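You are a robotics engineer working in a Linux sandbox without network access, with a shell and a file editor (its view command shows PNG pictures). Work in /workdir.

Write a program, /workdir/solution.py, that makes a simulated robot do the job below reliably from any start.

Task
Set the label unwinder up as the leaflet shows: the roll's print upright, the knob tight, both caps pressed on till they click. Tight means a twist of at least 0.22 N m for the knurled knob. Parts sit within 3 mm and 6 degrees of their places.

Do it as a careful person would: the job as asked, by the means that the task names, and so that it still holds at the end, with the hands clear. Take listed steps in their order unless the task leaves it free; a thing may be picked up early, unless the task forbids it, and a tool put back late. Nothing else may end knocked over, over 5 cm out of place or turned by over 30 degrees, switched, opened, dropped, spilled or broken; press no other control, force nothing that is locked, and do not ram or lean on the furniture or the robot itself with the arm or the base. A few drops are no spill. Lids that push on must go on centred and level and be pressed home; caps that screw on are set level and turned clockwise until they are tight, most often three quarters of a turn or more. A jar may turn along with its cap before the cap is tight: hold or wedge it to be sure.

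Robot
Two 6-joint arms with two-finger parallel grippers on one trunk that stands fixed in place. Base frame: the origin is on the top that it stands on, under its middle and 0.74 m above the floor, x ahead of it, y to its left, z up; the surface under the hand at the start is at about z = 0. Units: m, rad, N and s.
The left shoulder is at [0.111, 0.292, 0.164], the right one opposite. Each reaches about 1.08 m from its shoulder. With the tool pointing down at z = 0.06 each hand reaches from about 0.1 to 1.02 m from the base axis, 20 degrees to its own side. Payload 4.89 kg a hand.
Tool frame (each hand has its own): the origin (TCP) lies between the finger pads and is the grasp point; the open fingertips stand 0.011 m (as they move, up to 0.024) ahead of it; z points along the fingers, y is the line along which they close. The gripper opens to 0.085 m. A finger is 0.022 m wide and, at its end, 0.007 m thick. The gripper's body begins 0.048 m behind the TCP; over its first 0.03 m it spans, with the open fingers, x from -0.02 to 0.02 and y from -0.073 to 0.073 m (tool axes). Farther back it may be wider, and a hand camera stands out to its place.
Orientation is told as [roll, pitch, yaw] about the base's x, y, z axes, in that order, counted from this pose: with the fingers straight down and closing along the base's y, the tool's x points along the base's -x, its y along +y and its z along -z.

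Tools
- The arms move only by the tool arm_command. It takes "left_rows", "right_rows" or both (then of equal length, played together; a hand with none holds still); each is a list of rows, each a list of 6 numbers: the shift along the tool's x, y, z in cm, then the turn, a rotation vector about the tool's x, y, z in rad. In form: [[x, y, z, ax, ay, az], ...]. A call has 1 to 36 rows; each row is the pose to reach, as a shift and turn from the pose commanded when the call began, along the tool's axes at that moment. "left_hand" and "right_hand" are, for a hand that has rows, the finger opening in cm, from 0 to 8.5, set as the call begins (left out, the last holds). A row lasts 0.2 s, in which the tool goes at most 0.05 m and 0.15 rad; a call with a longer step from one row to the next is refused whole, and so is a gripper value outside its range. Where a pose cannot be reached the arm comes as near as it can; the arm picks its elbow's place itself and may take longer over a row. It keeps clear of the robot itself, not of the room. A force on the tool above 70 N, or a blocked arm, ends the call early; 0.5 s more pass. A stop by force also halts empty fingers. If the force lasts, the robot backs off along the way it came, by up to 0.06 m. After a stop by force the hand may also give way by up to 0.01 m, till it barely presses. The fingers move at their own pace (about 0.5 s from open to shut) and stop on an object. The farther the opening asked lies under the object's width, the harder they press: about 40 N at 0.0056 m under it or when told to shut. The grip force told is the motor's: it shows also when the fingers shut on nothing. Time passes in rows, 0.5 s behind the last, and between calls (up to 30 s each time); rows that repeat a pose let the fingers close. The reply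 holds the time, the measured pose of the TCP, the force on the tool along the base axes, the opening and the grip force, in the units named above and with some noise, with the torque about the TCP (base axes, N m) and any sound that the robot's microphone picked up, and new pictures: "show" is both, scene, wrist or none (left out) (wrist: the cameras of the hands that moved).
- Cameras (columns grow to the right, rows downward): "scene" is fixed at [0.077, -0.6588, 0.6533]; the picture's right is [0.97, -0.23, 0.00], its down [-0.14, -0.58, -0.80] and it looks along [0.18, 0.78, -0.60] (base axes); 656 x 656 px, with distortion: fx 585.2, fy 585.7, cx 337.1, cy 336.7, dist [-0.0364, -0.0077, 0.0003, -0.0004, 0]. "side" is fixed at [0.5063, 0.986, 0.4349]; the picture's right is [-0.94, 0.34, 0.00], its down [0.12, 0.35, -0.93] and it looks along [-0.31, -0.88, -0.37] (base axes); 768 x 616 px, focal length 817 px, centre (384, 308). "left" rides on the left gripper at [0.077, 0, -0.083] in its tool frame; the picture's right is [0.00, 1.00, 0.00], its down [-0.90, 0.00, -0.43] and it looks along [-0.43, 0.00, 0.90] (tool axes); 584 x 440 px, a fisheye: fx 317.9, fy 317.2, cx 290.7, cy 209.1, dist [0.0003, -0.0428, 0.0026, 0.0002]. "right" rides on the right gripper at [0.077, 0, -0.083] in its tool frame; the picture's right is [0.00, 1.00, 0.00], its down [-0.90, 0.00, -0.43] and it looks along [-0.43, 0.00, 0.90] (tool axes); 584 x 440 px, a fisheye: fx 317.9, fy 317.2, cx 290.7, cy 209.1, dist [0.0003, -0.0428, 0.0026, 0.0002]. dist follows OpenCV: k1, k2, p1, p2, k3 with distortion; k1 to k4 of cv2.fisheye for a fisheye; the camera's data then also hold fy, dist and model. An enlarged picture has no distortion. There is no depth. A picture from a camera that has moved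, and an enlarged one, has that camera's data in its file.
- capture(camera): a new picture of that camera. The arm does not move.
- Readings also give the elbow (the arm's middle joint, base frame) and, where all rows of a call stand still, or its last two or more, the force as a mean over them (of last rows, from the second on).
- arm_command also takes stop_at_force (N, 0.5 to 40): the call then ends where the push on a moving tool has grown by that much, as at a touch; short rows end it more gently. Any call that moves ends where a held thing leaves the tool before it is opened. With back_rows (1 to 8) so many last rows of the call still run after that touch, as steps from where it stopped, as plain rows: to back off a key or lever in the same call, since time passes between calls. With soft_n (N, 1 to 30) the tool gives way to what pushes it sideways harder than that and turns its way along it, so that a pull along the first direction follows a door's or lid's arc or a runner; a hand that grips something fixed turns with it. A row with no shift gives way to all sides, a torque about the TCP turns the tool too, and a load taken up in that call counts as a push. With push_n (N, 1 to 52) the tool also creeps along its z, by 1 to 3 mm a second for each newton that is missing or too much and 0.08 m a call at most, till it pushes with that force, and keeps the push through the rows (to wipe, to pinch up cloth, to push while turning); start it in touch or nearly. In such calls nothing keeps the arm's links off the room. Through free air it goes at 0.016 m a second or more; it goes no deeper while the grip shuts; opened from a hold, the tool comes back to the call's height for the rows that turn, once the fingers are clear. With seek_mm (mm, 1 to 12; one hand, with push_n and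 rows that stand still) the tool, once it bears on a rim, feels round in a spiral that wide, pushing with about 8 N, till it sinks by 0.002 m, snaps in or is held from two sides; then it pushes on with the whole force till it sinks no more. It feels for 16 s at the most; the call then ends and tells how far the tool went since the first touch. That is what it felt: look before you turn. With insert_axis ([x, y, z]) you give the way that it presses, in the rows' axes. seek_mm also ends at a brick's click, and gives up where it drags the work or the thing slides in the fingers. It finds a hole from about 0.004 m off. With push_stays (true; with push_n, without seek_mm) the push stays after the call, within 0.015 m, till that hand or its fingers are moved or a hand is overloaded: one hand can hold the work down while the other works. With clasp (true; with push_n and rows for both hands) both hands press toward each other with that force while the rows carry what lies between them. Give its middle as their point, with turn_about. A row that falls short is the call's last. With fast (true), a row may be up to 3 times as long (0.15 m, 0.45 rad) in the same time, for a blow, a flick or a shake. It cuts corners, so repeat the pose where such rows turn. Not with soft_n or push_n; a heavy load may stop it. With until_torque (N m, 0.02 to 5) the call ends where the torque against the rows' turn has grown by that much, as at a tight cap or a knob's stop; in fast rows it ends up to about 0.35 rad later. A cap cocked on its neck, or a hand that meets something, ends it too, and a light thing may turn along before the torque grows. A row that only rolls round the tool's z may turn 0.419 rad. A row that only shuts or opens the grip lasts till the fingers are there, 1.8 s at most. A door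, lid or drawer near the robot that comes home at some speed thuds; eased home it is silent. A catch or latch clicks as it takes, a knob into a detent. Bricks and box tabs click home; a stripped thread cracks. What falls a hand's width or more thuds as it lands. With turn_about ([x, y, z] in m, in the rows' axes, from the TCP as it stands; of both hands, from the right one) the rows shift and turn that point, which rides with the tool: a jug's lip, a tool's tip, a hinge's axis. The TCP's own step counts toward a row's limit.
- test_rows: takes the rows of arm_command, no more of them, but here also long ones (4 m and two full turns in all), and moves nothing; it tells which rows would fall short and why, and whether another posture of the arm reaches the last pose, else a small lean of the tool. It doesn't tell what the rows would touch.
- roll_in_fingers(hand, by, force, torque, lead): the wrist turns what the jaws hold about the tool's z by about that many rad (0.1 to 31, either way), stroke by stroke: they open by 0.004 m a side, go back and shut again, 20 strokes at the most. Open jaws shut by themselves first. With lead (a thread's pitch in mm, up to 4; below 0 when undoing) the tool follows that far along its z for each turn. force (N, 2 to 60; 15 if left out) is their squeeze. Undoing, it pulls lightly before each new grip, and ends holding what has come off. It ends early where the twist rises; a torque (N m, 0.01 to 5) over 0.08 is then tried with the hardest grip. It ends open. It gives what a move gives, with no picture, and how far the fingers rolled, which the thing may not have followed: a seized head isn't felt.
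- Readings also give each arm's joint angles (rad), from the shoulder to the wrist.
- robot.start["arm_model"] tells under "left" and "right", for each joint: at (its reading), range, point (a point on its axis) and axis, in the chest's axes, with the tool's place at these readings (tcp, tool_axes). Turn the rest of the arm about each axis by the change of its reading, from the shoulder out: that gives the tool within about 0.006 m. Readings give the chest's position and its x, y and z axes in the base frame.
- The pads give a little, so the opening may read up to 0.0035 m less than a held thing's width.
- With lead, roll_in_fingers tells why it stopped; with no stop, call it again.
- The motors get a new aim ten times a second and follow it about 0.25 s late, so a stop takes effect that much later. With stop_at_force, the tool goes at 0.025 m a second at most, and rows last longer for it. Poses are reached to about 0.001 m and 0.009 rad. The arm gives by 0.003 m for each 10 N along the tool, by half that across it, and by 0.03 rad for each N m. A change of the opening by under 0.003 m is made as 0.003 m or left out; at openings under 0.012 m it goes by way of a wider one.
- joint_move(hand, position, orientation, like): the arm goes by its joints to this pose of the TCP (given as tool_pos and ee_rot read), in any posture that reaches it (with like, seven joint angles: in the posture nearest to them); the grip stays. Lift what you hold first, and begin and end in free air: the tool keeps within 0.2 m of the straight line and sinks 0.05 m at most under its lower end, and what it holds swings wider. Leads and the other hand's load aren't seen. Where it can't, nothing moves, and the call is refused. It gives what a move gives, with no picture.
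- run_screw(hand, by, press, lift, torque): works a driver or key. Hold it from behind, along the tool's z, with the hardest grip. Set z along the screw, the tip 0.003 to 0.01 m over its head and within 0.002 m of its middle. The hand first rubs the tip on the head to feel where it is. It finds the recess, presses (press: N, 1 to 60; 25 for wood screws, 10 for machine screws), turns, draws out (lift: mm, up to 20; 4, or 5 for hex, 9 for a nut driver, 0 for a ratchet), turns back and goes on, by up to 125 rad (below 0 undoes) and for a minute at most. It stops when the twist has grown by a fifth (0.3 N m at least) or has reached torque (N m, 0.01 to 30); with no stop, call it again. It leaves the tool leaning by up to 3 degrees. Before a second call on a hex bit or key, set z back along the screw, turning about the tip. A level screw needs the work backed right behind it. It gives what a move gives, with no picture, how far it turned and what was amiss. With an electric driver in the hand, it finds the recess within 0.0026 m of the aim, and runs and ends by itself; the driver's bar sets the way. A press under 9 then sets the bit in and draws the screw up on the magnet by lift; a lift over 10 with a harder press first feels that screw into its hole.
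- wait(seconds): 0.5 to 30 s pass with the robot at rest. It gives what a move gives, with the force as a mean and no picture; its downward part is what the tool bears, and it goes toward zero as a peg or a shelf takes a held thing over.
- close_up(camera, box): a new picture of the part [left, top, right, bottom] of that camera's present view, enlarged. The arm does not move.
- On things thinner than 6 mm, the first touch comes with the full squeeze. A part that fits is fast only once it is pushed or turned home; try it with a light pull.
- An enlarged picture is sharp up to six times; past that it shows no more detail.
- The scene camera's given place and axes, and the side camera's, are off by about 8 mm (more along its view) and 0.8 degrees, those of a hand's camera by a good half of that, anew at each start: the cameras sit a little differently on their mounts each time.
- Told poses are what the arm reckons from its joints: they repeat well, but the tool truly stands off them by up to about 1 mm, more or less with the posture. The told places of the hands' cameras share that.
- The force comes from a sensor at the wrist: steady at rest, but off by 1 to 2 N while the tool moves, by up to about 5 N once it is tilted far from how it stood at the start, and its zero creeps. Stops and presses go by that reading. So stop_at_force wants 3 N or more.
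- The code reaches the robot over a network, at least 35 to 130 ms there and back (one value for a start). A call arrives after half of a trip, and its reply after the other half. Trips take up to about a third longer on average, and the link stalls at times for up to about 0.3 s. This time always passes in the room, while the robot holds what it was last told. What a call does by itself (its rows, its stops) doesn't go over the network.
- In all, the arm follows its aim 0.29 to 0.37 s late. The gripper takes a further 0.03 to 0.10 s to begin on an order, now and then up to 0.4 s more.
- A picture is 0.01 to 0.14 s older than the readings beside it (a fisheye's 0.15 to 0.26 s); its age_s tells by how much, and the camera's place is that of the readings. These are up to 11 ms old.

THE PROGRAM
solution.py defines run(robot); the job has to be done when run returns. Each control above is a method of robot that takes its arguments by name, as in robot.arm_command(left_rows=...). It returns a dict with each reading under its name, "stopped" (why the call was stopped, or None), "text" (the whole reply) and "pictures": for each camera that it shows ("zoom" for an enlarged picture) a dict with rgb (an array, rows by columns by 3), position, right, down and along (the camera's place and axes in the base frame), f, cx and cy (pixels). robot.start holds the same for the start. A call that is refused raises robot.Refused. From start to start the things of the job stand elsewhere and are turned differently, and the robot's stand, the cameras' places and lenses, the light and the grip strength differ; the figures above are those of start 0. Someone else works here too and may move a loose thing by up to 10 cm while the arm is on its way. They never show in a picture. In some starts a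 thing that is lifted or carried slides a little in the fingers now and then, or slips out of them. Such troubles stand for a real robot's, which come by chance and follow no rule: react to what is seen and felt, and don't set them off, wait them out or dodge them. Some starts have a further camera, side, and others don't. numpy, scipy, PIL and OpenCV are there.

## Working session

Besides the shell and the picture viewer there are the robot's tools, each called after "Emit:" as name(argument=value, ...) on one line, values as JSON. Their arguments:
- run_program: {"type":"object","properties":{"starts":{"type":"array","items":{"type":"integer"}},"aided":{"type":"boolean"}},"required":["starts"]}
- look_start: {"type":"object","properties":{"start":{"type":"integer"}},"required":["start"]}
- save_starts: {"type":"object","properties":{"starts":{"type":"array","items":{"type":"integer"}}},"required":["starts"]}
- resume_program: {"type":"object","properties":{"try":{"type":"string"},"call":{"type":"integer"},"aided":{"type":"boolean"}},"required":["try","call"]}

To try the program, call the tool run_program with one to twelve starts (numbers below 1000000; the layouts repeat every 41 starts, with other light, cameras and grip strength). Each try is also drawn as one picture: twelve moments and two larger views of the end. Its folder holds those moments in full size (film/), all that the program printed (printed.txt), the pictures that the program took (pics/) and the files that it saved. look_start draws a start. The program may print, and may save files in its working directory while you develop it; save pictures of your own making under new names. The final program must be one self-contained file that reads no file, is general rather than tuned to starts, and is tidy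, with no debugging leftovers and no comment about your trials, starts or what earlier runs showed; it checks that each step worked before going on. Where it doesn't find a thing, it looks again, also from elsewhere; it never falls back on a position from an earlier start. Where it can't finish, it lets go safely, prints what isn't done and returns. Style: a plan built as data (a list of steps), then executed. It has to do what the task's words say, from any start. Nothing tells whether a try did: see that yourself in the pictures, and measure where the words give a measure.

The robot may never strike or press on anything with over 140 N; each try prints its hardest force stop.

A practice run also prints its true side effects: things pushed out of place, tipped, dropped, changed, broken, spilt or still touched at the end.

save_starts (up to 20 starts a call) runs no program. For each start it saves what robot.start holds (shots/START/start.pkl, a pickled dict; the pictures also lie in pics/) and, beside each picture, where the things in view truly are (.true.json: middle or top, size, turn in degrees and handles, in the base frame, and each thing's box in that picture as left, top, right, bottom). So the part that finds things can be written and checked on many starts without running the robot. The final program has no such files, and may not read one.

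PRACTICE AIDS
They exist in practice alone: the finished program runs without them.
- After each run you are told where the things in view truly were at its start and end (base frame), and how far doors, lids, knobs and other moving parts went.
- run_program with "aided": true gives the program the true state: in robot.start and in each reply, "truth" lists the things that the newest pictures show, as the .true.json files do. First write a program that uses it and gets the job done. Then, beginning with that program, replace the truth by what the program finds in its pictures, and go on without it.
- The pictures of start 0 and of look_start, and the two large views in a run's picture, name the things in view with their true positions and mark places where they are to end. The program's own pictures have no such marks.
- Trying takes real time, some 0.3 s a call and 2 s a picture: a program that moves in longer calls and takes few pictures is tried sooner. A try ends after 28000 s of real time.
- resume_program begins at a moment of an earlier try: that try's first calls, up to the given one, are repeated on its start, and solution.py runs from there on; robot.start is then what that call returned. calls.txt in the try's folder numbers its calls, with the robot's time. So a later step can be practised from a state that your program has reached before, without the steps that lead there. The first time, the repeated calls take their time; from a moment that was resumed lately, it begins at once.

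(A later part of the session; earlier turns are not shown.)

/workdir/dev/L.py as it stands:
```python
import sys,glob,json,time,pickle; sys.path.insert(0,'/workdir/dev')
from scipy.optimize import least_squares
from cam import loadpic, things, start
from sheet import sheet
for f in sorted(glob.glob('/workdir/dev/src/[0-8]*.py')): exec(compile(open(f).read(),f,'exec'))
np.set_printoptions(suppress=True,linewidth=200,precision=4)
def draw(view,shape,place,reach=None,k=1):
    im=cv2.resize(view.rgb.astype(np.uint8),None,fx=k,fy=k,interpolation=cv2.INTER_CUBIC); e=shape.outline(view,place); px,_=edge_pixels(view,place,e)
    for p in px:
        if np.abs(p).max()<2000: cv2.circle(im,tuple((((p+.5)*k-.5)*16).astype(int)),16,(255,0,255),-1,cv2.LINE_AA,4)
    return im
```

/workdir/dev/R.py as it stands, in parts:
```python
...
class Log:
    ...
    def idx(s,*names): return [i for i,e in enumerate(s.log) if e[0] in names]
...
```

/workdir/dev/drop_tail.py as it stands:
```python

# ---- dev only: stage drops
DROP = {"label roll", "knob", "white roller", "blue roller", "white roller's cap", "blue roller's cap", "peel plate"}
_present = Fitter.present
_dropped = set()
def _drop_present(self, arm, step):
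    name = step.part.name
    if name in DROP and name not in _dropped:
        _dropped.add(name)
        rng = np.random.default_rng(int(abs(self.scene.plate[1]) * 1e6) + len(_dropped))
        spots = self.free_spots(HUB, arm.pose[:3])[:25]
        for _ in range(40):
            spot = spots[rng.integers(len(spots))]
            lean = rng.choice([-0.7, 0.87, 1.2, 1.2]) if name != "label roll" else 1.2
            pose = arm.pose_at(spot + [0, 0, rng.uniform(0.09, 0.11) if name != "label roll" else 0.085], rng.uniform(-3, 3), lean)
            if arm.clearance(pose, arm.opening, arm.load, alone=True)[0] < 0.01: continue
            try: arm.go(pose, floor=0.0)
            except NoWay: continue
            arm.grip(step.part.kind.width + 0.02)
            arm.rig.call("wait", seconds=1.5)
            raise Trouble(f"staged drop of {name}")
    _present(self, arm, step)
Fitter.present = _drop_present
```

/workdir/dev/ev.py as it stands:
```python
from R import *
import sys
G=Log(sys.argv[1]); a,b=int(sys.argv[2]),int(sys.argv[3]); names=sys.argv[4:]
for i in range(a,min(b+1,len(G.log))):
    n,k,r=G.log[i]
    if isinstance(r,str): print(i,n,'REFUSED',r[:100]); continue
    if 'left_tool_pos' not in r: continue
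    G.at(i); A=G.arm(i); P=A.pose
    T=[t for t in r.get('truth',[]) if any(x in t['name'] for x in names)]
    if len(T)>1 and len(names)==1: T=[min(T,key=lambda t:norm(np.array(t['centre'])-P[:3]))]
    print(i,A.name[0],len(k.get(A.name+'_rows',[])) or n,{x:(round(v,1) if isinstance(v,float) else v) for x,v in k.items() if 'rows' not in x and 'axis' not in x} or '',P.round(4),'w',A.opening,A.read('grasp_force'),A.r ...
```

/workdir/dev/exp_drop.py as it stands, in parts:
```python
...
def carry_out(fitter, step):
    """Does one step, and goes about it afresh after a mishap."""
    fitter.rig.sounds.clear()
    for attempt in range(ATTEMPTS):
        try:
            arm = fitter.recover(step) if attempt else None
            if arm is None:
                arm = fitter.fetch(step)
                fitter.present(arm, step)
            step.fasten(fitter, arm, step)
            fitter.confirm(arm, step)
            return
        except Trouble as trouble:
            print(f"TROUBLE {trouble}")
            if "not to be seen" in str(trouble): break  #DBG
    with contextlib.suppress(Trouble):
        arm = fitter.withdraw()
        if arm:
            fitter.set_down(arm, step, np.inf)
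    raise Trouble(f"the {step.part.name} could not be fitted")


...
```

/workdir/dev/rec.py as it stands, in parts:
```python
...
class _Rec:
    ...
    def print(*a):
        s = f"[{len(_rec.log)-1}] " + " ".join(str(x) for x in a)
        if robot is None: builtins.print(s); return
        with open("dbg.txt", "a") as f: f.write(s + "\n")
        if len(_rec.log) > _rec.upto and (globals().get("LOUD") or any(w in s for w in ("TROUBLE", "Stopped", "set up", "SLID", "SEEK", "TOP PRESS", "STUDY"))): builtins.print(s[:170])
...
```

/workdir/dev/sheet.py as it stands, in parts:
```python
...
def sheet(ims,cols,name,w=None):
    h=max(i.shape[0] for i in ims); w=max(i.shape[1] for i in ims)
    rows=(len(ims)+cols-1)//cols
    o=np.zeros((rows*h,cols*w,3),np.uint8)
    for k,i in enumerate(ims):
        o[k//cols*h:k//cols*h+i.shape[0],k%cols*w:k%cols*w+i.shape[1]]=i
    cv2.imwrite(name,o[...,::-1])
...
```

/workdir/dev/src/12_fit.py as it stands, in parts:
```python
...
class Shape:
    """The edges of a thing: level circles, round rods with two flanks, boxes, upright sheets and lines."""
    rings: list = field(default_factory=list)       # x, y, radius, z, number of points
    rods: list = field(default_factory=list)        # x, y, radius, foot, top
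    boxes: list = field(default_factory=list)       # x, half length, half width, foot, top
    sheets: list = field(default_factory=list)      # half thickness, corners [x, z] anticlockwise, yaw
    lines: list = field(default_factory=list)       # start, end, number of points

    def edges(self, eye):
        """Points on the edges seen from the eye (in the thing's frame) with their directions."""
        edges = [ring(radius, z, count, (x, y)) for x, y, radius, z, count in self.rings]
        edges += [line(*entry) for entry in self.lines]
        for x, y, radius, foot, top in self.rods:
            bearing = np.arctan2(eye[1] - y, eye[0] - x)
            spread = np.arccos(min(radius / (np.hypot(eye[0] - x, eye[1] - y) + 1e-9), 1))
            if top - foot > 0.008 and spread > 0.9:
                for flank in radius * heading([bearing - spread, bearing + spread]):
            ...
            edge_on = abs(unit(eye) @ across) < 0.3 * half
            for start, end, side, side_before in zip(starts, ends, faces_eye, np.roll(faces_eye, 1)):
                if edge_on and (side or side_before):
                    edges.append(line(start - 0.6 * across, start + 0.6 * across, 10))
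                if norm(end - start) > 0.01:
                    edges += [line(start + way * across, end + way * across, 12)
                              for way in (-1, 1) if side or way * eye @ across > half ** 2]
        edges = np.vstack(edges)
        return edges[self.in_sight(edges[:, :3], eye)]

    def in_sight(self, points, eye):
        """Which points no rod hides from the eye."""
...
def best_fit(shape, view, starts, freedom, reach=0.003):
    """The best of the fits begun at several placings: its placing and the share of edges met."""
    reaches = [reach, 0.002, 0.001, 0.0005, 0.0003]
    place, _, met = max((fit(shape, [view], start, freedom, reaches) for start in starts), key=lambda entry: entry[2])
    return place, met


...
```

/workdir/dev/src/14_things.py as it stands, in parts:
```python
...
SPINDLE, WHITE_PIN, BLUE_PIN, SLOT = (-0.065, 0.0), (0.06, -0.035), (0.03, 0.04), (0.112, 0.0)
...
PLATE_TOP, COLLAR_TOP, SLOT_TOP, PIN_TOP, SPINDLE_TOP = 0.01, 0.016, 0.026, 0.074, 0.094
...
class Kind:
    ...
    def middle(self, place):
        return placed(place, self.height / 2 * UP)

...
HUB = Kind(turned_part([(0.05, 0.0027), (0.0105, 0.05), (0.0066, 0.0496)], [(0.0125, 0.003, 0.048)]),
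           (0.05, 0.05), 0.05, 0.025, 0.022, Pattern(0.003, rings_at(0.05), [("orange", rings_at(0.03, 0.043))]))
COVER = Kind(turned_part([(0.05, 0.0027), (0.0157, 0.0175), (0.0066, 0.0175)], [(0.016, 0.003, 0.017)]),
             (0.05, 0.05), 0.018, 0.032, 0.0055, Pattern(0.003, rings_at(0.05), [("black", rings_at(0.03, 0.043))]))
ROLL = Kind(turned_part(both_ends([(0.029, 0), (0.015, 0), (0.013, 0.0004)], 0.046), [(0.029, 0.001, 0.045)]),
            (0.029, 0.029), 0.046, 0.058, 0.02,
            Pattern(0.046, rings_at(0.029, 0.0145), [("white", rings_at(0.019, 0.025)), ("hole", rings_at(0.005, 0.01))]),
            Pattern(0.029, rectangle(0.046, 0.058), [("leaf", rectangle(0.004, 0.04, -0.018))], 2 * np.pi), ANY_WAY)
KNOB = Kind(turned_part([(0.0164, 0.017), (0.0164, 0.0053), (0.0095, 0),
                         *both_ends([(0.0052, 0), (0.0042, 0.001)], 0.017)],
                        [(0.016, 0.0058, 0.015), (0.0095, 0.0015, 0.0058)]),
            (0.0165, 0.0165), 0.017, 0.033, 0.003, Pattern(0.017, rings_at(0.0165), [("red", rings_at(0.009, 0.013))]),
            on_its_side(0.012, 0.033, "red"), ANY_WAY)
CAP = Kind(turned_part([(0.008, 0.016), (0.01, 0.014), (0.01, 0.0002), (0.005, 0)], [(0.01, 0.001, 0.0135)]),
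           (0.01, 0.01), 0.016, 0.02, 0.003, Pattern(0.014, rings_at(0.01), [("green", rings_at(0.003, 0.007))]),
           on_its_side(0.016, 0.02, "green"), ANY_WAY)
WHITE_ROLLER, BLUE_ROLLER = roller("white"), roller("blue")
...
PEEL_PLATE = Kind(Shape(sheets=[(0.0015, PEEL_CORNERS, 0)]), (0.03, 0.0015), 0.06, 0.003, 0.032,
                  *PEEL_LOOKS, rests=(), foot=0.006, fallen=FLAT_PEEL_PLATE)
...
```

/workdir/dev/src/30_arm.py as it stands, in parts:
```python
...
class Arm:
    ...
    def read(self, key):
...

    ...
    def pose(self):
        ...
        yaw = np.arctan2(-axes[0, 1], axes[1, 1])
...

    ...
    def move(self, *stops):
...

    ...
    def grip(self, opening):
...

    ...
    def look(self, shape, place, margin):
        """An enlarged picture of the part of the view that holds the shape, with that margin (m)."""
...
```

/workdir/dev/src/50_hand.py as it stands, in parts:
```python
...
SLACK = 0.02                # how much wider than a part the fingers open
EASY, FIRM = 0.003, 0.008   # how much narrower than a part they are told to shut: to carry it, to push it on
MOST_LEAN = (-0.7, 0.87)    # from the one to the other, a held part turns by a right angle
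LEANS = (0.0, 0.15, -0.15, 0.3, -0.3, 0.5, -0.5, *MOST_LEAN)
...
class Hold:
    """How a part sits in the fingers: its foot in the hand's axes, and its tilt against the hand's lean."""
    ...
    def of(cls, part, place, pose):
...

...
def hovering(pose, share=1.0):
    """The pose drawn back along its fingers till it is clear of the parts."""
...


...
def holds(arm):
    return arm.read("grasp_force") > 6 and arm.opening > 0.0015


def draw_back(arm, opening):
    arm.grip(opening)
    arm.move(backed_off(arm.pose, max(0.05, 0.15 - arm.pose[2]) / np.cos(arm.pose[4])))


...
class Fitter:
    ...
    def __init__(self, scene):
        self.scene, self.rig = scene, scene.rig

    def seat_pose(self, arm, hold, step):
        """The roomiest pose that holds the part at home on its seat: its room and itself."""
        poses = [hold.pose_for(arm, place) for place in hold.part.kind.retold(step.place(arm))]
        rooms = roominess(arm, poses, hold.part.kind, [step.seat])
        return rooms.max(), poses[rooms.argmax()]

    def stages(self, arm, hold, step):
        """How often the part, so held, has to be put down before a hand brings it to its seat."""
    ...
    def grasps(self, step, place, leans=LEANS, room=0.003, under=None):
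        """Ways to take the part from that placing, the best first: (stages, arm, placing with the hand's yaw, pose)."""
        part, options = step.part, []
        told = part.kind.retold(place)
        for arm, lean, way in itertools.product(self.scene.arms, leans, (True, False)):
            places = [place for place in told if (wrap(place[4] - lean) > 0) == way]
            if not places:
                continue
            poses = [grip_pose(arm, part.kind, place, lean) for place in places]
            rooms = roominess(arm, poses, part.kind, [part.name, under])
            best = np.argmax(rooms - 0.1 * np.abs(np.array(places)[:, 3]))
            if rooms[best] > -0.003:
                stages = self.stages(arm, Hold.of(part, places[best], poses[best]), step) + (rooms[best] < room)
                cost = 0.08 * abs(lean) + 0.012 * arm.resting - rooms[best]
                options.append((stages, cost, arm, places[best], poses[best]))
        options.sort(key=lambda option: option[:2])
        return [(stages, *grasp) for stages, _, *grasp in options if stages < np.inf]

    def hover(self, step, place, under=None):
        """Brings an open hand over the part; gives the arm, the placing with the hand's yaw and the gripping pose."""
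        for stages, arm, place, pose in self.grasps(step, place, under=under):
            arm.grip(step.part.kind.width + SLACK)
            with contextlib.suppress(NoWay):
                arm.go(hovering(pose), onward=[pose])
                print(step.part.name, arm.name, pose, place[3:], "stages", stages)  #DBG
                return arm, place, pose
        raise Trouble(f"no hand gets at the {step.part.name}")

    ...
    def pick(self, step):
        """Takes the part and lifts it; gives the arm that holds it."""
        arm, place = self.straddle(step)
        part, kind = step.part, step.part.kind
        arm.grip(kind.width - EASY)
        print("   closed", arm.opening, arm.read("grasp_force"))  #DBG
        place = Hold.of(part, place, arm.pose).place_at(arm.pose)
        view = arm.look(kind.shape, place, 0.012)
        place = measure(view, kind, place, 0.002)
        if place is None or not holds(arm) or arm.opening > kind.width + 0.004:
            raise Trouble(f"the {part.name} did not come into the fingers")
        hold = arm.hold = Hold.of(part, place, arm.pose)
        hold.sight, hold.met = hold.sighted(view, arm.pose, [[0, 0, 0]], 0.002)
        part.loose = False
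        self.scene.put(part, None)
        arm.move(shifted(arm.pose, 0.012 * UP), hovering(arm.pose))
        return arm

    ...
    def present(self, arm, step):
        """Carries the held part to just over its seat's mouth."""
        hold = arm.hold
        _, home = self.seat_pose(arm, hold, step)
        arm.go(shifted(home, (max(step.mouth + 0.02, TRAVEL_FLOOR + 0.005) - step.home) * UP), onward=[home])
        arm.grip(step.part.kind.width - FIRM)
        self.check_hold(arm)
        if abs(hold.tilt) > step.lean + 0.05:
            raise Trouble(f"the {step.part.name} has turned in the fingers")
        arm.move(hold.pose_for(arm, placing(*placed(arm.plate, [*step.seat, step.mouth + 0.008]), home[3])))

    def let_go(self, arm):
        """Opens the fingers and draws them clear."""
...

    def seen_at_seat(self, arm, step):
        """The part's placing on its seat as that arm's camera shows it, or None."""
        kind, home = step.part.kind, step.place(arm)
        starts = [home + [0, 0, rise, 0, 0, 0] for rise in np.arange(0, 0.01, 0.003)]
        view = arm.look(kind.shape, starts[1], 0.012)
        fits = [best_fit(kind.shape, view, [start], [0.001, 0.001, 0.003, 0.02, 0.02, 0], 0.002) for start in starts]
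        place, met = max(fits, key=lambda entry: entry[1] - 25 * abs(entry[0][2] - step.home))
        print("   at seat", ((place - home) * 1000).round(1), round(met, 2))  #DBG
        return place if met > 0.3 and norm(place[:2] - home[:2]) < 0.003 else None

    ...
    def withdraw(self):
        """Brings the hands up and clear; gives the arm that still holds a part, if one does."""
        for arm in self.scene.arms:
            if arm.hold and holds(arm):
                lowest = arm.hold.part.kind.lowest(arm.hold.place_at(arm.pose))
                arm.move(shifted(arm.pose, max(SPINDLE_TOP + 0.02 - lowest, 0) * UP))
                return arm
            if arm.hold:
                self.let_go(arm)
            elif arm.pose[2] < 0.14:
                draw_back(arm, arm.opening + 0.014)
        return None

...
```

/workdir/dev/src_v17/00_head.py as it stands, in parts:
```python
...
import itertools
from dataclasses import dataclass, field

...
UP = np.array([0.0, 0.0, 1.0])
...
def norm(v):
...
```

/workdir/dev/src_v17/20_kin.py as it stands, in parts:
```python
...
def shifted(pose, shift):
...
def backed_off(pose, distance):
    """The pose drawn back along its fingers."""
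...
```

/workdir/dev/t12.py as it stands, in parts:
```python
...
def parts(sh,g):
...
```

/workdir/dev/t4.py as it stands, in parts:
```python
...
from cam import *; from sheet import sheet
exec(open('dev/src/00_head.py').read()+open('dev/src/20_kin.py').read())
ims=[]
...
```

View /workdir/dev/o.png

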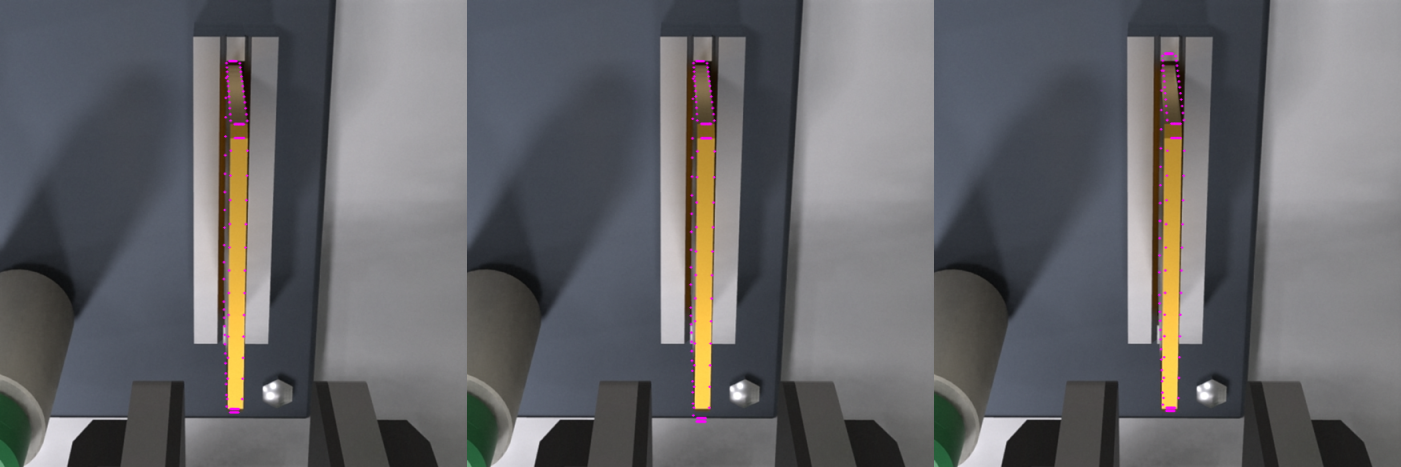

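```bash
cd /workdir/dev; cat > sub.py <<'E'
def sub(f,a,b):
    f='/workdir/dev/src/'+f
    s=open(f).read(); assert s.count(a)==1,(f,a,s.count(a)); open(f,'w').write(s.replace(a,b))
E
python3 - <<'E'
from sub import sub
sub('00_head.py','from dataclasses import dataclass, field','from dataclasses import dataclass, field, replace')
sub('12_fit.py','''    lines: list = field(default_factory=list)       # start, end, number of points
''','''    lines: list = field(default_factory=list)       # start, end, number of points
    sunk: float = -1.0                              # what lies under this height is hidden
''')
sub('12_fit.py','return edges[self.in_sight(edges[:, :3], eye)]','return edges[self.in_sight(edges[:, :3], eye) & (edges[:, 2] > self.sunk)]')
sub('50_hand.py','''EASY, FIRM = 0.003, 0.008   # how much narrower than a part they are told to shut: to carry it, to push it on
''','''SQUEEZE = 0.008             # how much narrower than a part they are told to shut
''')
sub('50_hand.py','arm.grip(kind.width - EASY)','arm.grip(kind.width - SQUEEZE)')
sub('50_hand.py','''        arm.grip(step.part.kind.width - FIRM)
''','')
sub('60_steps.py','kind.width - FIRM','kind.width - SQUEEZE')
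sub('50_hand.py','''    arm.grip(opening)
    arm.move(backed_off(arm.pose, max(0.05, 0.15 - arm.pose[2]) / np.cos(arm.pose[4])))
''','''    """Opens the fingers and brings them up over the parts."""
    arm.grip(opening)
    back = backed_off(arm.pose, 0.04)
    arm.move(back, shifted(back, max(0.01, 0.15 - back[2]) * UP))
''')
sub('50_hand.py','''            if arm.hold:
                self.let_go(arm)
            elif arm.pose[2] < 0.14:
                draw_back(arm, arm.opening + 0.014)
''','''            with contextlib.suppress(Trouble):
                if arm.hold:
                    self.let_go(arm)
                elif arm.pose[2] < 0.14:
                    draw_back(arm, arm.opening + 0.014)
''')
sub('50_hand.py','''        view = arm.look(kind.shape, starts[1], 0.012)
        fits = [best_fit(kind.shape, view,''','''        shape = replace(kind.shape, sunk=SLOT_TOP - step.home) if step.seat == SLOT else kind.shape
        view = arm.look(shape, starts[1], 0.012)
        fits = [best_fit(shape, view,''')
sub('50_hand.py','''        self.scene, self.rig = scene, scene.rig

''','''        self.scene, self.rig = scene, scene.rig
        self.tried = []         # the gripping poses tried in this step

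    def staleness(self, poses):
        """How often each gripping pose, or one like it, has been tried already."""
        apart = np.array(poses)[:, None] - np.reshape(self.tried, (-1, 5))
        return np.sum((norm(apart[..., :3]) < 0.012) & (np.abs(apart[..., 3]) < 0.6) & (np.abs(apart[..., 4]) < 0.1), 1)

''')
sub('50_hand.py','''            best = np.argmax(rooms - 0.1 * np.abs(np.array(places)[:, 3]))
            if rooms[best] > -0.003:
                stages = self.stages(arm, Hold.of(part, places[best], poses[best]), step) + (rooms[best] < room)
                cost = 0.08 * abs(lean) + 0.012 * arm.resting - rooms[best]
                options.append((stages, cost, arm, places[best], poses[best]))
        options.sort(key=lambda option: option[:2])
        return [(stages, *grasp) for stages, _, *grasp in options if stages < np.inf]
''','''            costs = 0.1 * np.abs(np.array(places)[:, 3]) + 0.12 * self.staleness(poses) - rooms
            best = np.argmin(costs + (rooms < -0.003))
            if rooms[best] >= -0.003:
                stages = self.stages(arm, Hold.of(part, places[best], poses[best]), step) + (rooms[best] < room)
                cost = costs[best] + 0.2 * stages + 0.08 * abs(lean) + 0.012 * arm.resting
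                options.append((cost, stages, arm, places[best], poses[best]))
        return [grasp for cost, *grasp in sorted(options, key=lambda option: option[0]) if cost < np.inf]
''')
sub('50_hand.py','''                print(step.part.name, arm.name, pose,''','''                self.tried.append(pose)
                print(step.part.name, arm.name, pose,''')
sub('50_hand.py','''        arm.move(shifted(arm.pose, 0.012 * UP), hovering(arm.pose))
''','''        self.tried.clear()
        arm.move(shifted(arm.pose, 0.012 * UP), hovering(arm.pose))
''')
sub('50_hand.py','# the gripping poses tried in this step','# the gripping poses tried since a part last came into the fingers')
sub('50_hand.py','arm.read("grasp_force") > 6','arm.read("grasp_force") > 8')
E
cat src/90_run.py drop_tail.py > exp_drop.py; ./build.sh dev/exp_drop.py
```

```text
(no output)
```

Emit:
run_program(starts=[3,5], aided=true)

```text
start 3: the program ran to its end; ended at 1546 s after 782 calls; force stops 0; side effects: none; picture: runs/023_start3/film.png
truly, at the start (base frame, m): hub flange middle [0.114, 0.272, 0.025], turned 178.0 degrees; basil label roll middle [0.199, 0.145, 0.023], turned -116.0 degrees; cover flange middle [0.331, 0.222, 0.009], turned -96.0 degrees; guide roller middle [0.272, -0.151, 0.025], turned 51.0 degrees; guide roller middle [0.313, -0.284, 0.025], turned -3.0 degrees; peel plate middle [0.398, -0.215, 0.036], turned -69.0 degrees; knurled knob middle [0.287, 0.422, 0.009], turned -72.0 degrees; retaining cap middle [0.215, -0.258, 0.008], turned -23.0 degrees; retaining cap middle [0.208, -0.106, 0.008], turned -122.0 degrees; leaflet middle [0.611, 0.127, 0.133], turned -93.0 degrees; plate stand middle [0.398, -0.215, 0.008], turned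 -69.0 degrees
truly, at the end (base frame, m): hub flange middle [0.335, 0.07, 0.041], turned 163.0 degrees; basil label roll middle [0.335, 0.071, 0.042], turned -84.0 degrees; cover flange middle [0.335, 0.07, 0.075], turned -96.0 degrees; guide roller middle [0.375, -0.026, 0.041], turned 147.0 degrees; guide roller middle [0.3, -0.055, 0.041], turned 66.0 degrees; peel plate middle [0.335, -0.107, 0.04], turned 180.0 degrees; knurled knob middle [0.335, 0.07, 0.092], turned 167.0 degrees; retaining cap middle [0.375, -0.025, 0.075], turned 72.0 degrees; retaining cap middle [0.3, -0.055, 0.075], turned 42.0 degrees
[106] TROUBLE staged drop of label roll
[125]    STUDY label roll 4 [0.1196 0.0686 0.0298] [0.0171 1.5745 1.3286] 0.63
[139]    hold [0.9 0.  0.6] -0.1 1.3 [0.63 0.22 0.59] SLID
[160]    STUDY label roll 4 [0.1495 0.1847 0.0235] [-0.0023 -0.0014  0.0667] 0.84
[213] TROUBLE staged drop of knob
[233]    STUDY knob 4 [0.3574 0.3475 0.0174] [-0.0395  1.5784  2.1577] 0.6
[269]    STUDY knob 4 [0.3568 0.307  0.0176] [0.0026 1.5758 0.7798] 0.63
[311]    STUDY knob 4 [0.3928 0.3067 0.0088] [-0.0041 -0.008   5.7695] 0.73
[349] TROUBLE staged drop of white roller
[368]    STUDY white roller 4 [ 0.169  -0.1864  0.0129] [0.0035 1.5749 5.7398] 0.47
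[403]    STUDY white roller 4 [ 0.2347 -0.2066  0.0253] [-0.0064 -0.0023  0.012 ] 0.68
[436] TROUBLE staged drop of blue roller
[455]    STUDY blue roller 4 [ 0.1329 -0.0802  0.0114] [0.0021 1.4878 0.4857] 0.42
[469]    STUDY blue roller 4 [ 0.2858 -0.3873  0.0189] [-0.0009  1.3863  4.7159] 0.22
[522]    STUDY blue roller 4 [ 0.1314 -0.0815  0.0135] [0.0325 1.5714 0.5046] 0.53
[538]    hold [-2.8 -0.  -1.8] 1.8 3.0 [0.74 0.44 0.96] SLID
[559]    STUDY blue roller 4 [ 0.1816 -0.0203  0.0255] [-0.0018  0.0012  0.0204] 0.85
[592] TROUBLE staged drop of white roller's cap
[611]    STUDY white roller's cap 4 [ 0.1793 -0.0264  0.0106] [-0.0022  1.5841  3.521 ] 0.64
[646]    STUDY white roller's cap 4 [ 0.1231 -0.0587  0.0087] [0.0041 0.0015 2.0944] 0.86
[687] TROUBLE staged drop of blue roller's cap
[706]    STUDY blue roller's cap 4 [ 0.2181 -0.1471  0.0082] [-0.0012 -0.0071  4.181 ] 0.78
[740] TROUBLE staged drop of peel plate
[759]    STUDY peel plate 4 [ 0.3284 -0.2324  0.0302] [-0.0011  0.0048  0.0417] 0.83
[778] The label unwinder is set up.

start 5: the program ran to its end; ended at 1786 s after 930 calls; force stops 0; side effects: none; picture: runs/023_start5/film.png
truly, at the start (base frame, m): hub flange middle [0.085, 0.164, 0.025], turned 69.0 degrees; basil label roll middle [0.469, 0.421, 0.023], turned -81.0 degrees; cover flange middle [0.275, 0.233, 0.009], turned -173.0 degrees; guide roller middle [0.328, -0.202, 0.025], turned 152.0 degrees; guide roller middle [0.204, -0.235, 0.025], turned 76.0 degrees; peel plate middle [0.409, -0.187, 0.036], turned -72.0 degrees; knurled knob middle [0.431, -0.031, 0.009], turned 136.0 degrees; retaining cap middle [0.286, -0.27, 0.008], turned -81.0 degrees; retaining cap middle [0.148, -0.025, 0.008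], turned -130.0 degrees; plate stand middle [0.409, -0.187, 0.008], turned -72.0 degrees; leaflet middle [0.58, 0.123, 0.133], turned -89.0 degrees; thumb nut middle [0.385, -0.465, 0.009], turned -90.0 degrees; thick roller middle [0.26, -0.392, 0.03], turned -90.0 degrees
truly, at the end (base frame, m): hub flange middle [0.285, 0.07, 0.041], turned 69.0 degrees; basil label roll middle [0.285, 0.069, 0.042], turned 75.0 degrees; cover flange middle [0.285, 0.07, 0.075], turned 171.0 degrees; guide roller middle [0.325, -0.025, 0.041], turned 147.0 degrees; guide roller middle [0.251, -0.055, 0.041], turned -108.0 degrees; peel plate middle [0.285, -0.107, 0.04], turned 0.0 degrees; knurled knob middle [0.285, 0.07, 0.092], turned -63.0 degrees; retaining cap middle [0.25, -0.055, 0.075], turned 119.0 degrees; retaining cap middle [0.325, -0.025, 0.075], turned 125.0 degrees
[85] TROUBLE the right arm was stopped on its way: stopped in row 6 (right hand): the held thing left the tool; the commanded pose is now the measured one
[104]    STUDY hub flange 4 [0.1442 0.1467 0.0253] [-0.0005 -0.0009  0.0561] 0.7
[114] TROUBLE the right arm was stopped on its way: stopped in row 7 (right hand): the held thing left the tool; the commanded pose is now the measured one
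[133]    STUDY hub flange 4 [0.1458 0.1471 0.0257] [-0.0001 -0.0009  0.0531] 0.61
[171] TROUBLE staged drop of label roll
[190]    STUDY label roll 4 [0.1195 0.2105 0.0293] [ 0.0129 -1.5697  1.6481] 0.68
[204] TROUBLE the left arm was stopped on its way: stopped in row 9 (left hand): the held thing left the tool; the commanded pose is now the measured one
[223]    STUDY label roll 4 [0.1833 0.0745 0.0229] [-0.0028 -0.0046 -1.5449] 0.73
[276] TROUBLE staged drop of knob
[295]    STUDY knob 4 [0.4461 0.3532 0.0091] [0.006  3.1615 2.0819] 0.68
[331]    STUDY knob 4 [0.4143 0.3053 0.0174] [-0.0188  1.5615  4.9852] 0.59
[368]    STUDY knob 4 [0.4202 0.2427 0.0089] [0.0328 0.0255 2.0869] 0.7
[406] TROUBLE staged drop of white roller
[425]    STUDY white roller 4 [ 0.0988 -0.2993  0.0129] [0.0086 1.5569 3.3015] 0.58
[474]    STUDY white roller 4 [ 0.2089 -0.2653  0.025 ] [-0.0004  0.0017  0.006 ] 0.71
[507] TROUBLE staged drop of blue roller
[526]    STUDY blue roller 4 [ 0.0702 -0.2609  0.0129] [0.0166 1.5633 1.0375] 0.61
[561]    STUDY blue roller 4 [ 0.1244 -0.2082  0.0252] [-0.0048  0.0083  0.0137] 0.67
[594] TROUBLE staged drop of white roller's cap
[613]    STUDY white roller's cap 4 [ 0.2587 -0.1862  0.0083] [0.004  0.     0.5248] 0.69
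[647] TROUBLE staged drop of blue roller's cap
[666]    STUDY blue roller's cap 4 [ 0.2442 -0.1408  0.0081] [-0.0076 -0.0001  5.2337] 0.73
[699] TROUBLE staged drop of peel plate
[718]    STUDY peel plate 4 [ 0.3541 -0.1816  0.0095] [0.1293 1.7587 4.0824] 0.75
[765]    STUDY peel plate 4 [ 0.3288 -0.2361  0.0019] [-0.0022  1.5906  4.4749] 0.7
[778] TROUBLE the left arm was stopped on its way: stopped in row 17 (left hand): the held thing left the tool; the commanded pose is now the measured one
[839]    STUDY peel plate 4 [ 0.1947 -0.0603  0.0082] [-0.1845  1.5978  1.7091] 0.83
[865]    STUDY peel plate 4 [ 0.1954 -0.0604  0.0082] [-0.0258  1.3837  0.1329] 0.7
[907]    STUDY peel plate 4 [ 0.1501 -0.0561  0.0017] [0.0035 1.5702 1.8324] 0.73
[926] The label unwinder is set up.
```

```bash
cd /workdir/dev; awk -F'[][]' '$2>=700' ../runs/023_start5/dbg.txt | cut -c1-190; python3 ev.py 023_start5 770 780 peel | cut -c1-200; awk -F'[][]' '$2>=436 && $2<=540' ../runs/023_start3/dbg.txt | cut -c1-190
```

```text
[704]    traces [[0.917, 0.354, -0.183, 0.96], [0.532, 0.329, -0.167, 0.96], [0.51, 0.359, -0.163, 2.56], [0.459, 0.368, -0.197, 0.96], [0.418, 0.332, -0.203, 2.48]]
[707]    traces [[0.907, 0.355, -0.182, 0.96], [0.39, 0.338, -0.165, 0.96], [0.292, 0.36, -0.16, 2.56], [0.276, 0.342, -0.202, 2.48], [0.254, 0.375, -0.191, 0.96]]
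[718]    STUDY peel plate 4 [ 0.3541 -0.1816  0.0095] [0.1293 1.7587 4.0824] 0.75
[721] peel plate left [ 0.3457 -0.1936  0.0226 -2.2007  0.3   ] [ 0.1293  1.7587 -2.2007] stages 2
[722]    measure [ 0.3712 -0.1575 -2.2033] 0.75
[725]    measure [ 0.371  -0.1579 -2.2   ] 0.73
[726]    closed 0.0596 20.8
[727]    measure [ 0.3727 -0.1582 -2.2041] 0.57
[744]    hold [ 0.4  0.  -0.3] -0.5 0.3 [0.94 0.5  0.88] 
[746]    set down [ 0.3378 -0.2062  0.0015  0.      1.5708  4.4506] 0.0031218904560043476
[751]    traces [[0.922, 0.329, -0.236, 1.36], [0.468, 0.333, -0.213, 2.88], [0.449, 0.327, -0.261, 2.88], [0.444, 0.306, -0.229, 1.36], [0.397, 0.352, -0.24, 1.36]]
[754]    traces [[0.908, 0.329, -0.236, 1.36], [0.305, 0.305, -0.236, 1.36], [0.296, 0.348, -0.248, 1.36], [0.268, 0.327, -0.213, 2.88], [0.266, 0.316, -0.256, 2.88]]
[765]    STUDY peel plate 4 [ 0.3288 -0.2361  0.0019] [-0.0022  1.5906  4.4749] 0.7
[769] peel plate left [ 0.3107 -0.2317  0.0204 -0.2375 -0.7   ] [ 0.     -1.5708 -0.2375] stages 0
[770]    measure [ 0.357  -0.2421 -0.2396] 1.0
[773]    measure [ 0.356  -0.2424 -0.2386] 0.75
[774]    closed 0.0601 21.5
[775]    measure [ 0.3562 -0.2417 -0.2404] 0.7
[778] TROUBLE the left arm was stopped on its way: stopped in row 17 (left hand): the held thing left the tool; the commanded pose is now the measured one
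[783] peel plate left [ 0.2849 -0.1075  0.0583 -1.5713  0.    ] [ 0.      0.     -1.5713] stages 0
[784]    at seat [ 0.  -0.6  0.   3.3  6.6  0. ] 0.07
[787]    traces []
[825]    traces [[0.856, 0.194, -0.063, 0.08], [0.797, 0.225, -0.021, 1.68], [0.598, 0.177, -0.037, 1.68], [0.517, 0.192, -0.005, 1.68], [0.741, 0.225, -0.045, 1.68]]
[828]    traces [[0.708, 0.196, -0.062, 0.16], [0.416, 0.217, -0.06, 1.68], [0.323, 0.197, -0.085, 0.08]]
[839]    STUDY peel plate 4 [ 0.1947 -0.0603  0.0082] [-0.1845  1.5978  1.7091] 0.83
[847] peel plate left [ 0.1922 -0.0418  0.0204 -1.4375 -0.7   ] [ 0.     -1.5708 -1.4375] stages 1
[848]    measure [ 0.1996 -0.0926 -1.4449] 0.32
[851]    traces [[0.918, 0.195, -0.062, 0.16], [0.576, 0.219, -0.061, 1.68], [0.536, 0.191, -0.037, 0.16], [0.511, 0.197, -0.086, 0.08], [0.508, 0.17, -0.059, 1.68]]
[854]    traces [[0.902, 0.195, -0.061, 0.16], [0.407, 0.218, -0.063, 1.68], [0.354, 0.188, -0.038, 0.16], [0.313, 0.172, -0.061, 1.68], [0.305, 0.197, -0.083, 0.08]]
[865]    STUDY peel plate 4 [ 0.1954 -0.0604  0.0082] [-0.0258  1.3837  0.1329] 0.7
[869] peel plate left [ 0.1864 -0.0617  0.0212  0.1329  0.    ] [-0.0258 -1.7579  0.1329] stages 2
[870]    measure [ 0.2241 -0.0561  0.1329] 0.88
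[873]    measure [ 0.224  -0.056   0.1331] 1.0
[874]    closed 0.0601 21.6
[875]    measure [ 0.2237 -0.0566  0.1369] 0.71
[886]    hold [ 0.7  0.  -0.3] -0.0 0.5 [0.98 0.52 1.  ] 
[888]    set down [ 0.1578 -0.0841  0.0015  0.     -1.5708  4.9742] 0.004158529411144467
[893]    traces [[0.915, 0.15, -0.057, 0.24], [0.47, 0.174, -0.056, 1.84], [0.469, 0.126, -0.064, 1.84], [0.451, 0.141, -0.034, 0.24], [0.448, 0.158, -0.079, 0.24]]
[896]    traces [[0.922, 0.15, -0.056, 0.24], [0.289, 0.128, -0.062, 1.84], [0.276, 0.173, -0.057, 1.84], [0.264, 0.15, -0.033, 0.24], [0.24, 0.158, -0.077, 0.24]]
[907]    STUDY peel plate 4 [ 0.1501 -0.0561  0.0017] [0.0035 1.5702 1.8324] 0.73
[910] peel plate left [ 0.1552 -0.0754  0.0195 -1.3092  0.87  ] [ 0.      1.5708 -1.3092] stages 0
[911]    measure [ 0.1428 -0.0286 -1.309 ] 0.72
[914]    measure [ 0.143  -0.0275 -1.3073] 0.98
[915]    closed 0.0601 21.9
[916]    measure [ 0.1425 -0.0273 -1.3087] 0.98
[921]    hold [ 0.1  0.  -0.9] -1.7 0.7 [0.96 0.35 0.85] 
[923]    lower True 0.1 None
[926]    at seat [-0.1  0.5 -0.  -2.4 16.8  0. ] 1.0
[926] The label unwinder is set up.
771 l 4  [ 0.2405 -0.2135  0.1056 -0.2378 -0.693 ] w 0.0807 0.1 [ 1.2 -1.4 -1.6]   ([0.329, -0.236, 0.002], 90)
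772 l 24 {'stop_at_force': 5} [ 0.3099 -0.2305  0.0201 -0.2443 -0.7   ] w 0.0807 0.0 [ 1.1 -1.5 -0.6]   ([0.329, -0.236, 0.002], 90)
774 l 2 {'left_hand': 5.2} [ 0.3095 -0.2304  0.021  -0.2443 -0.7   ] w 0.0601 21.5 [ 0.8 -1.3  2.1]   ([0.329, -0.236, 0.002], 90)
776 l 8  [ 0.2399 -0.2137  0.1051 -0.2443 -0.698 ] w 0.0601 21.6 [ 1.4 -1.3 -2.6]   ([0.259, -0.219, 0.086], 90)
778 l 22  [ 0.2774 -0.1438  0.1356 -1.282   0.518 ] w 0.0524 0.0 [-0.9  0.4 -0.9] the held thing left the tool; the co  ([0.195, -0.06, 0.008], 101)
779 l 2 {'left_hand': 7.4} [ 0.2774 -0.1439  0.1356 -1.2805  0.518 ] w 0.0744 0.0 [-0.9  0.5 -0.8]   ([0.195, -0.06, 0.008], 101)
780 l 6  [ 0.2827 -0.163   0.1802 -1.2815  0.52  ] w 0.0744 0.0 [-0.9  0.5 -1.5]   ([0.195, -0.06, 0.008], 101)
[436] TROUBLE staged drop of blue roller
[441]    traces [[0.898, 0.132, -0.082, 0.48], [0.435, 0.308, -0.42, 0.0]]
[444]    traces [[0.845, 0.131, -0.081, 0.48]]
[455]    STUDY blue roller 4 [ 0.1329 -0.0802  0.0114] [0.0021 1.4878 0.4857] 0.42
[458]    traces [[0.588, 0.29, -0.458, 0.0], [0.585, 0.333, -0.458, 0.0], [0.521, 0.29, -0.389, 0.0], [0.47, 0.335, -0.39, 0.0], [0.424, 0.277, -0.522, 1.52]]
[469]    STUDY blue roller 4 [ 0.2858 -0.3873  0.0189] [-0.0009  1.3863  4.7159] 0.22
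[508]    traces [[0.783, 0.129, -0.082, 0.56], [0.589, 0.324, -0.462, 3.12], [0.576, 0.288, -0.45, 0.0], [0.568, 0.323, -0.405, 0.0], [0.532, 0.294, -0.419, 0.0]]
[511]    traces [[0.843, 0.132, -0.082, 0.48]]
[522]    STUDY blue roller 4 [ 0.1314 -0.0815  0.0135] [0.0325 1.5714 0.5046] 0.53
[526] blue roller right [ 0.1453 -0.0738  0.0278  3.6463 -0.5   ] [ 0.     -1.5708 -2.6369] stages 1
[527]    measure [ 0.1094 -0.0936 -2.6365] 0.9
[530]    measure [ 0.1084 -0.0944 -2.6328] 0.54
[531]    closed 0.0253 19.3
[532]    measure [ 0.1094 -0.0944  3.652 ] 0.74
[538]    hold [-2.8 -0.  -1.8] 1.8 3.0 [0.74 0.44 0.96] SLID
[540]    set down [ 0.1813 -0.0206  0.0025  0.     -0.1968  1.309 ] -0.0002325315344716833
```

```bash
cd /workdir/dev; cat > S.py <<'E'
from R import *
import re
def kind_named(n):
    for k,v in [('cap',CAP),('hub',HUB),('label',ROLL),('cover',COVER),('knob',KNOB),('white',WHITE_ROLLER),('blue',BLUE_ROLLER),('peel',PEEL_PLATE)]:
        if k in n: return v
def studies(run):
    G=Log(run)
    for l in open(G.dir+'/dbg.txt'):
        m=re.match(r'\[(\d+)\]\s+STUDY (.*?) (\d) \[(.*?)\] \[(.*?)\] (.*)',l)
        if m:
            i=int(m[1]); idx=[j for j in G.idx('close_up') if j<=i][-int(m[3]):]
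            mid=np.array(m[4].split(),float); ang=np.array(m[5].split(),float)
            T=[t for j in idx for t in G.log[j][2].get('truth',[]) if norm(np.array(t['centre'])-mid)<.03]
            yield G,i,m[2],[G.view(j) for j in idx],mid,ang,float(m[6]),T
def place_of(K,mid,ang):
    p=np.r_[0,0,0,ang]; return np.r_[mid-K.middle(p),ang]
E
cat > t.py <<'E'
from S import *
ims=[]
for G,i,n,V,mid,ang,met,T in studies('023_start3'):
    if i in (368,455):
        K=kind_named(n); print(i,[(t['centre'],t['tilt']) for t in T])
        ims+=[cv2.resize(draw(v,K.shape,place_of(K,mid,ang)),(380,300)) for v in V]
sheet(ims,4,'o.png')
E
python3 t.py
```

```text
368 [([0.169, -0.186, 0.013], 90), ([0.169, -0.186, 0.013], 90), ([0.169, -0.186, 0.013], 90), ([0.169, -0.186, 0.013], 90)]
455 [([0.132, -0.081, 0.013], 90), ([0.132, -0.081, 0.013], 90), ([0.132, -0.081, 0.013], 90), ([0.132, -0.081, 0.013], 90)]
```

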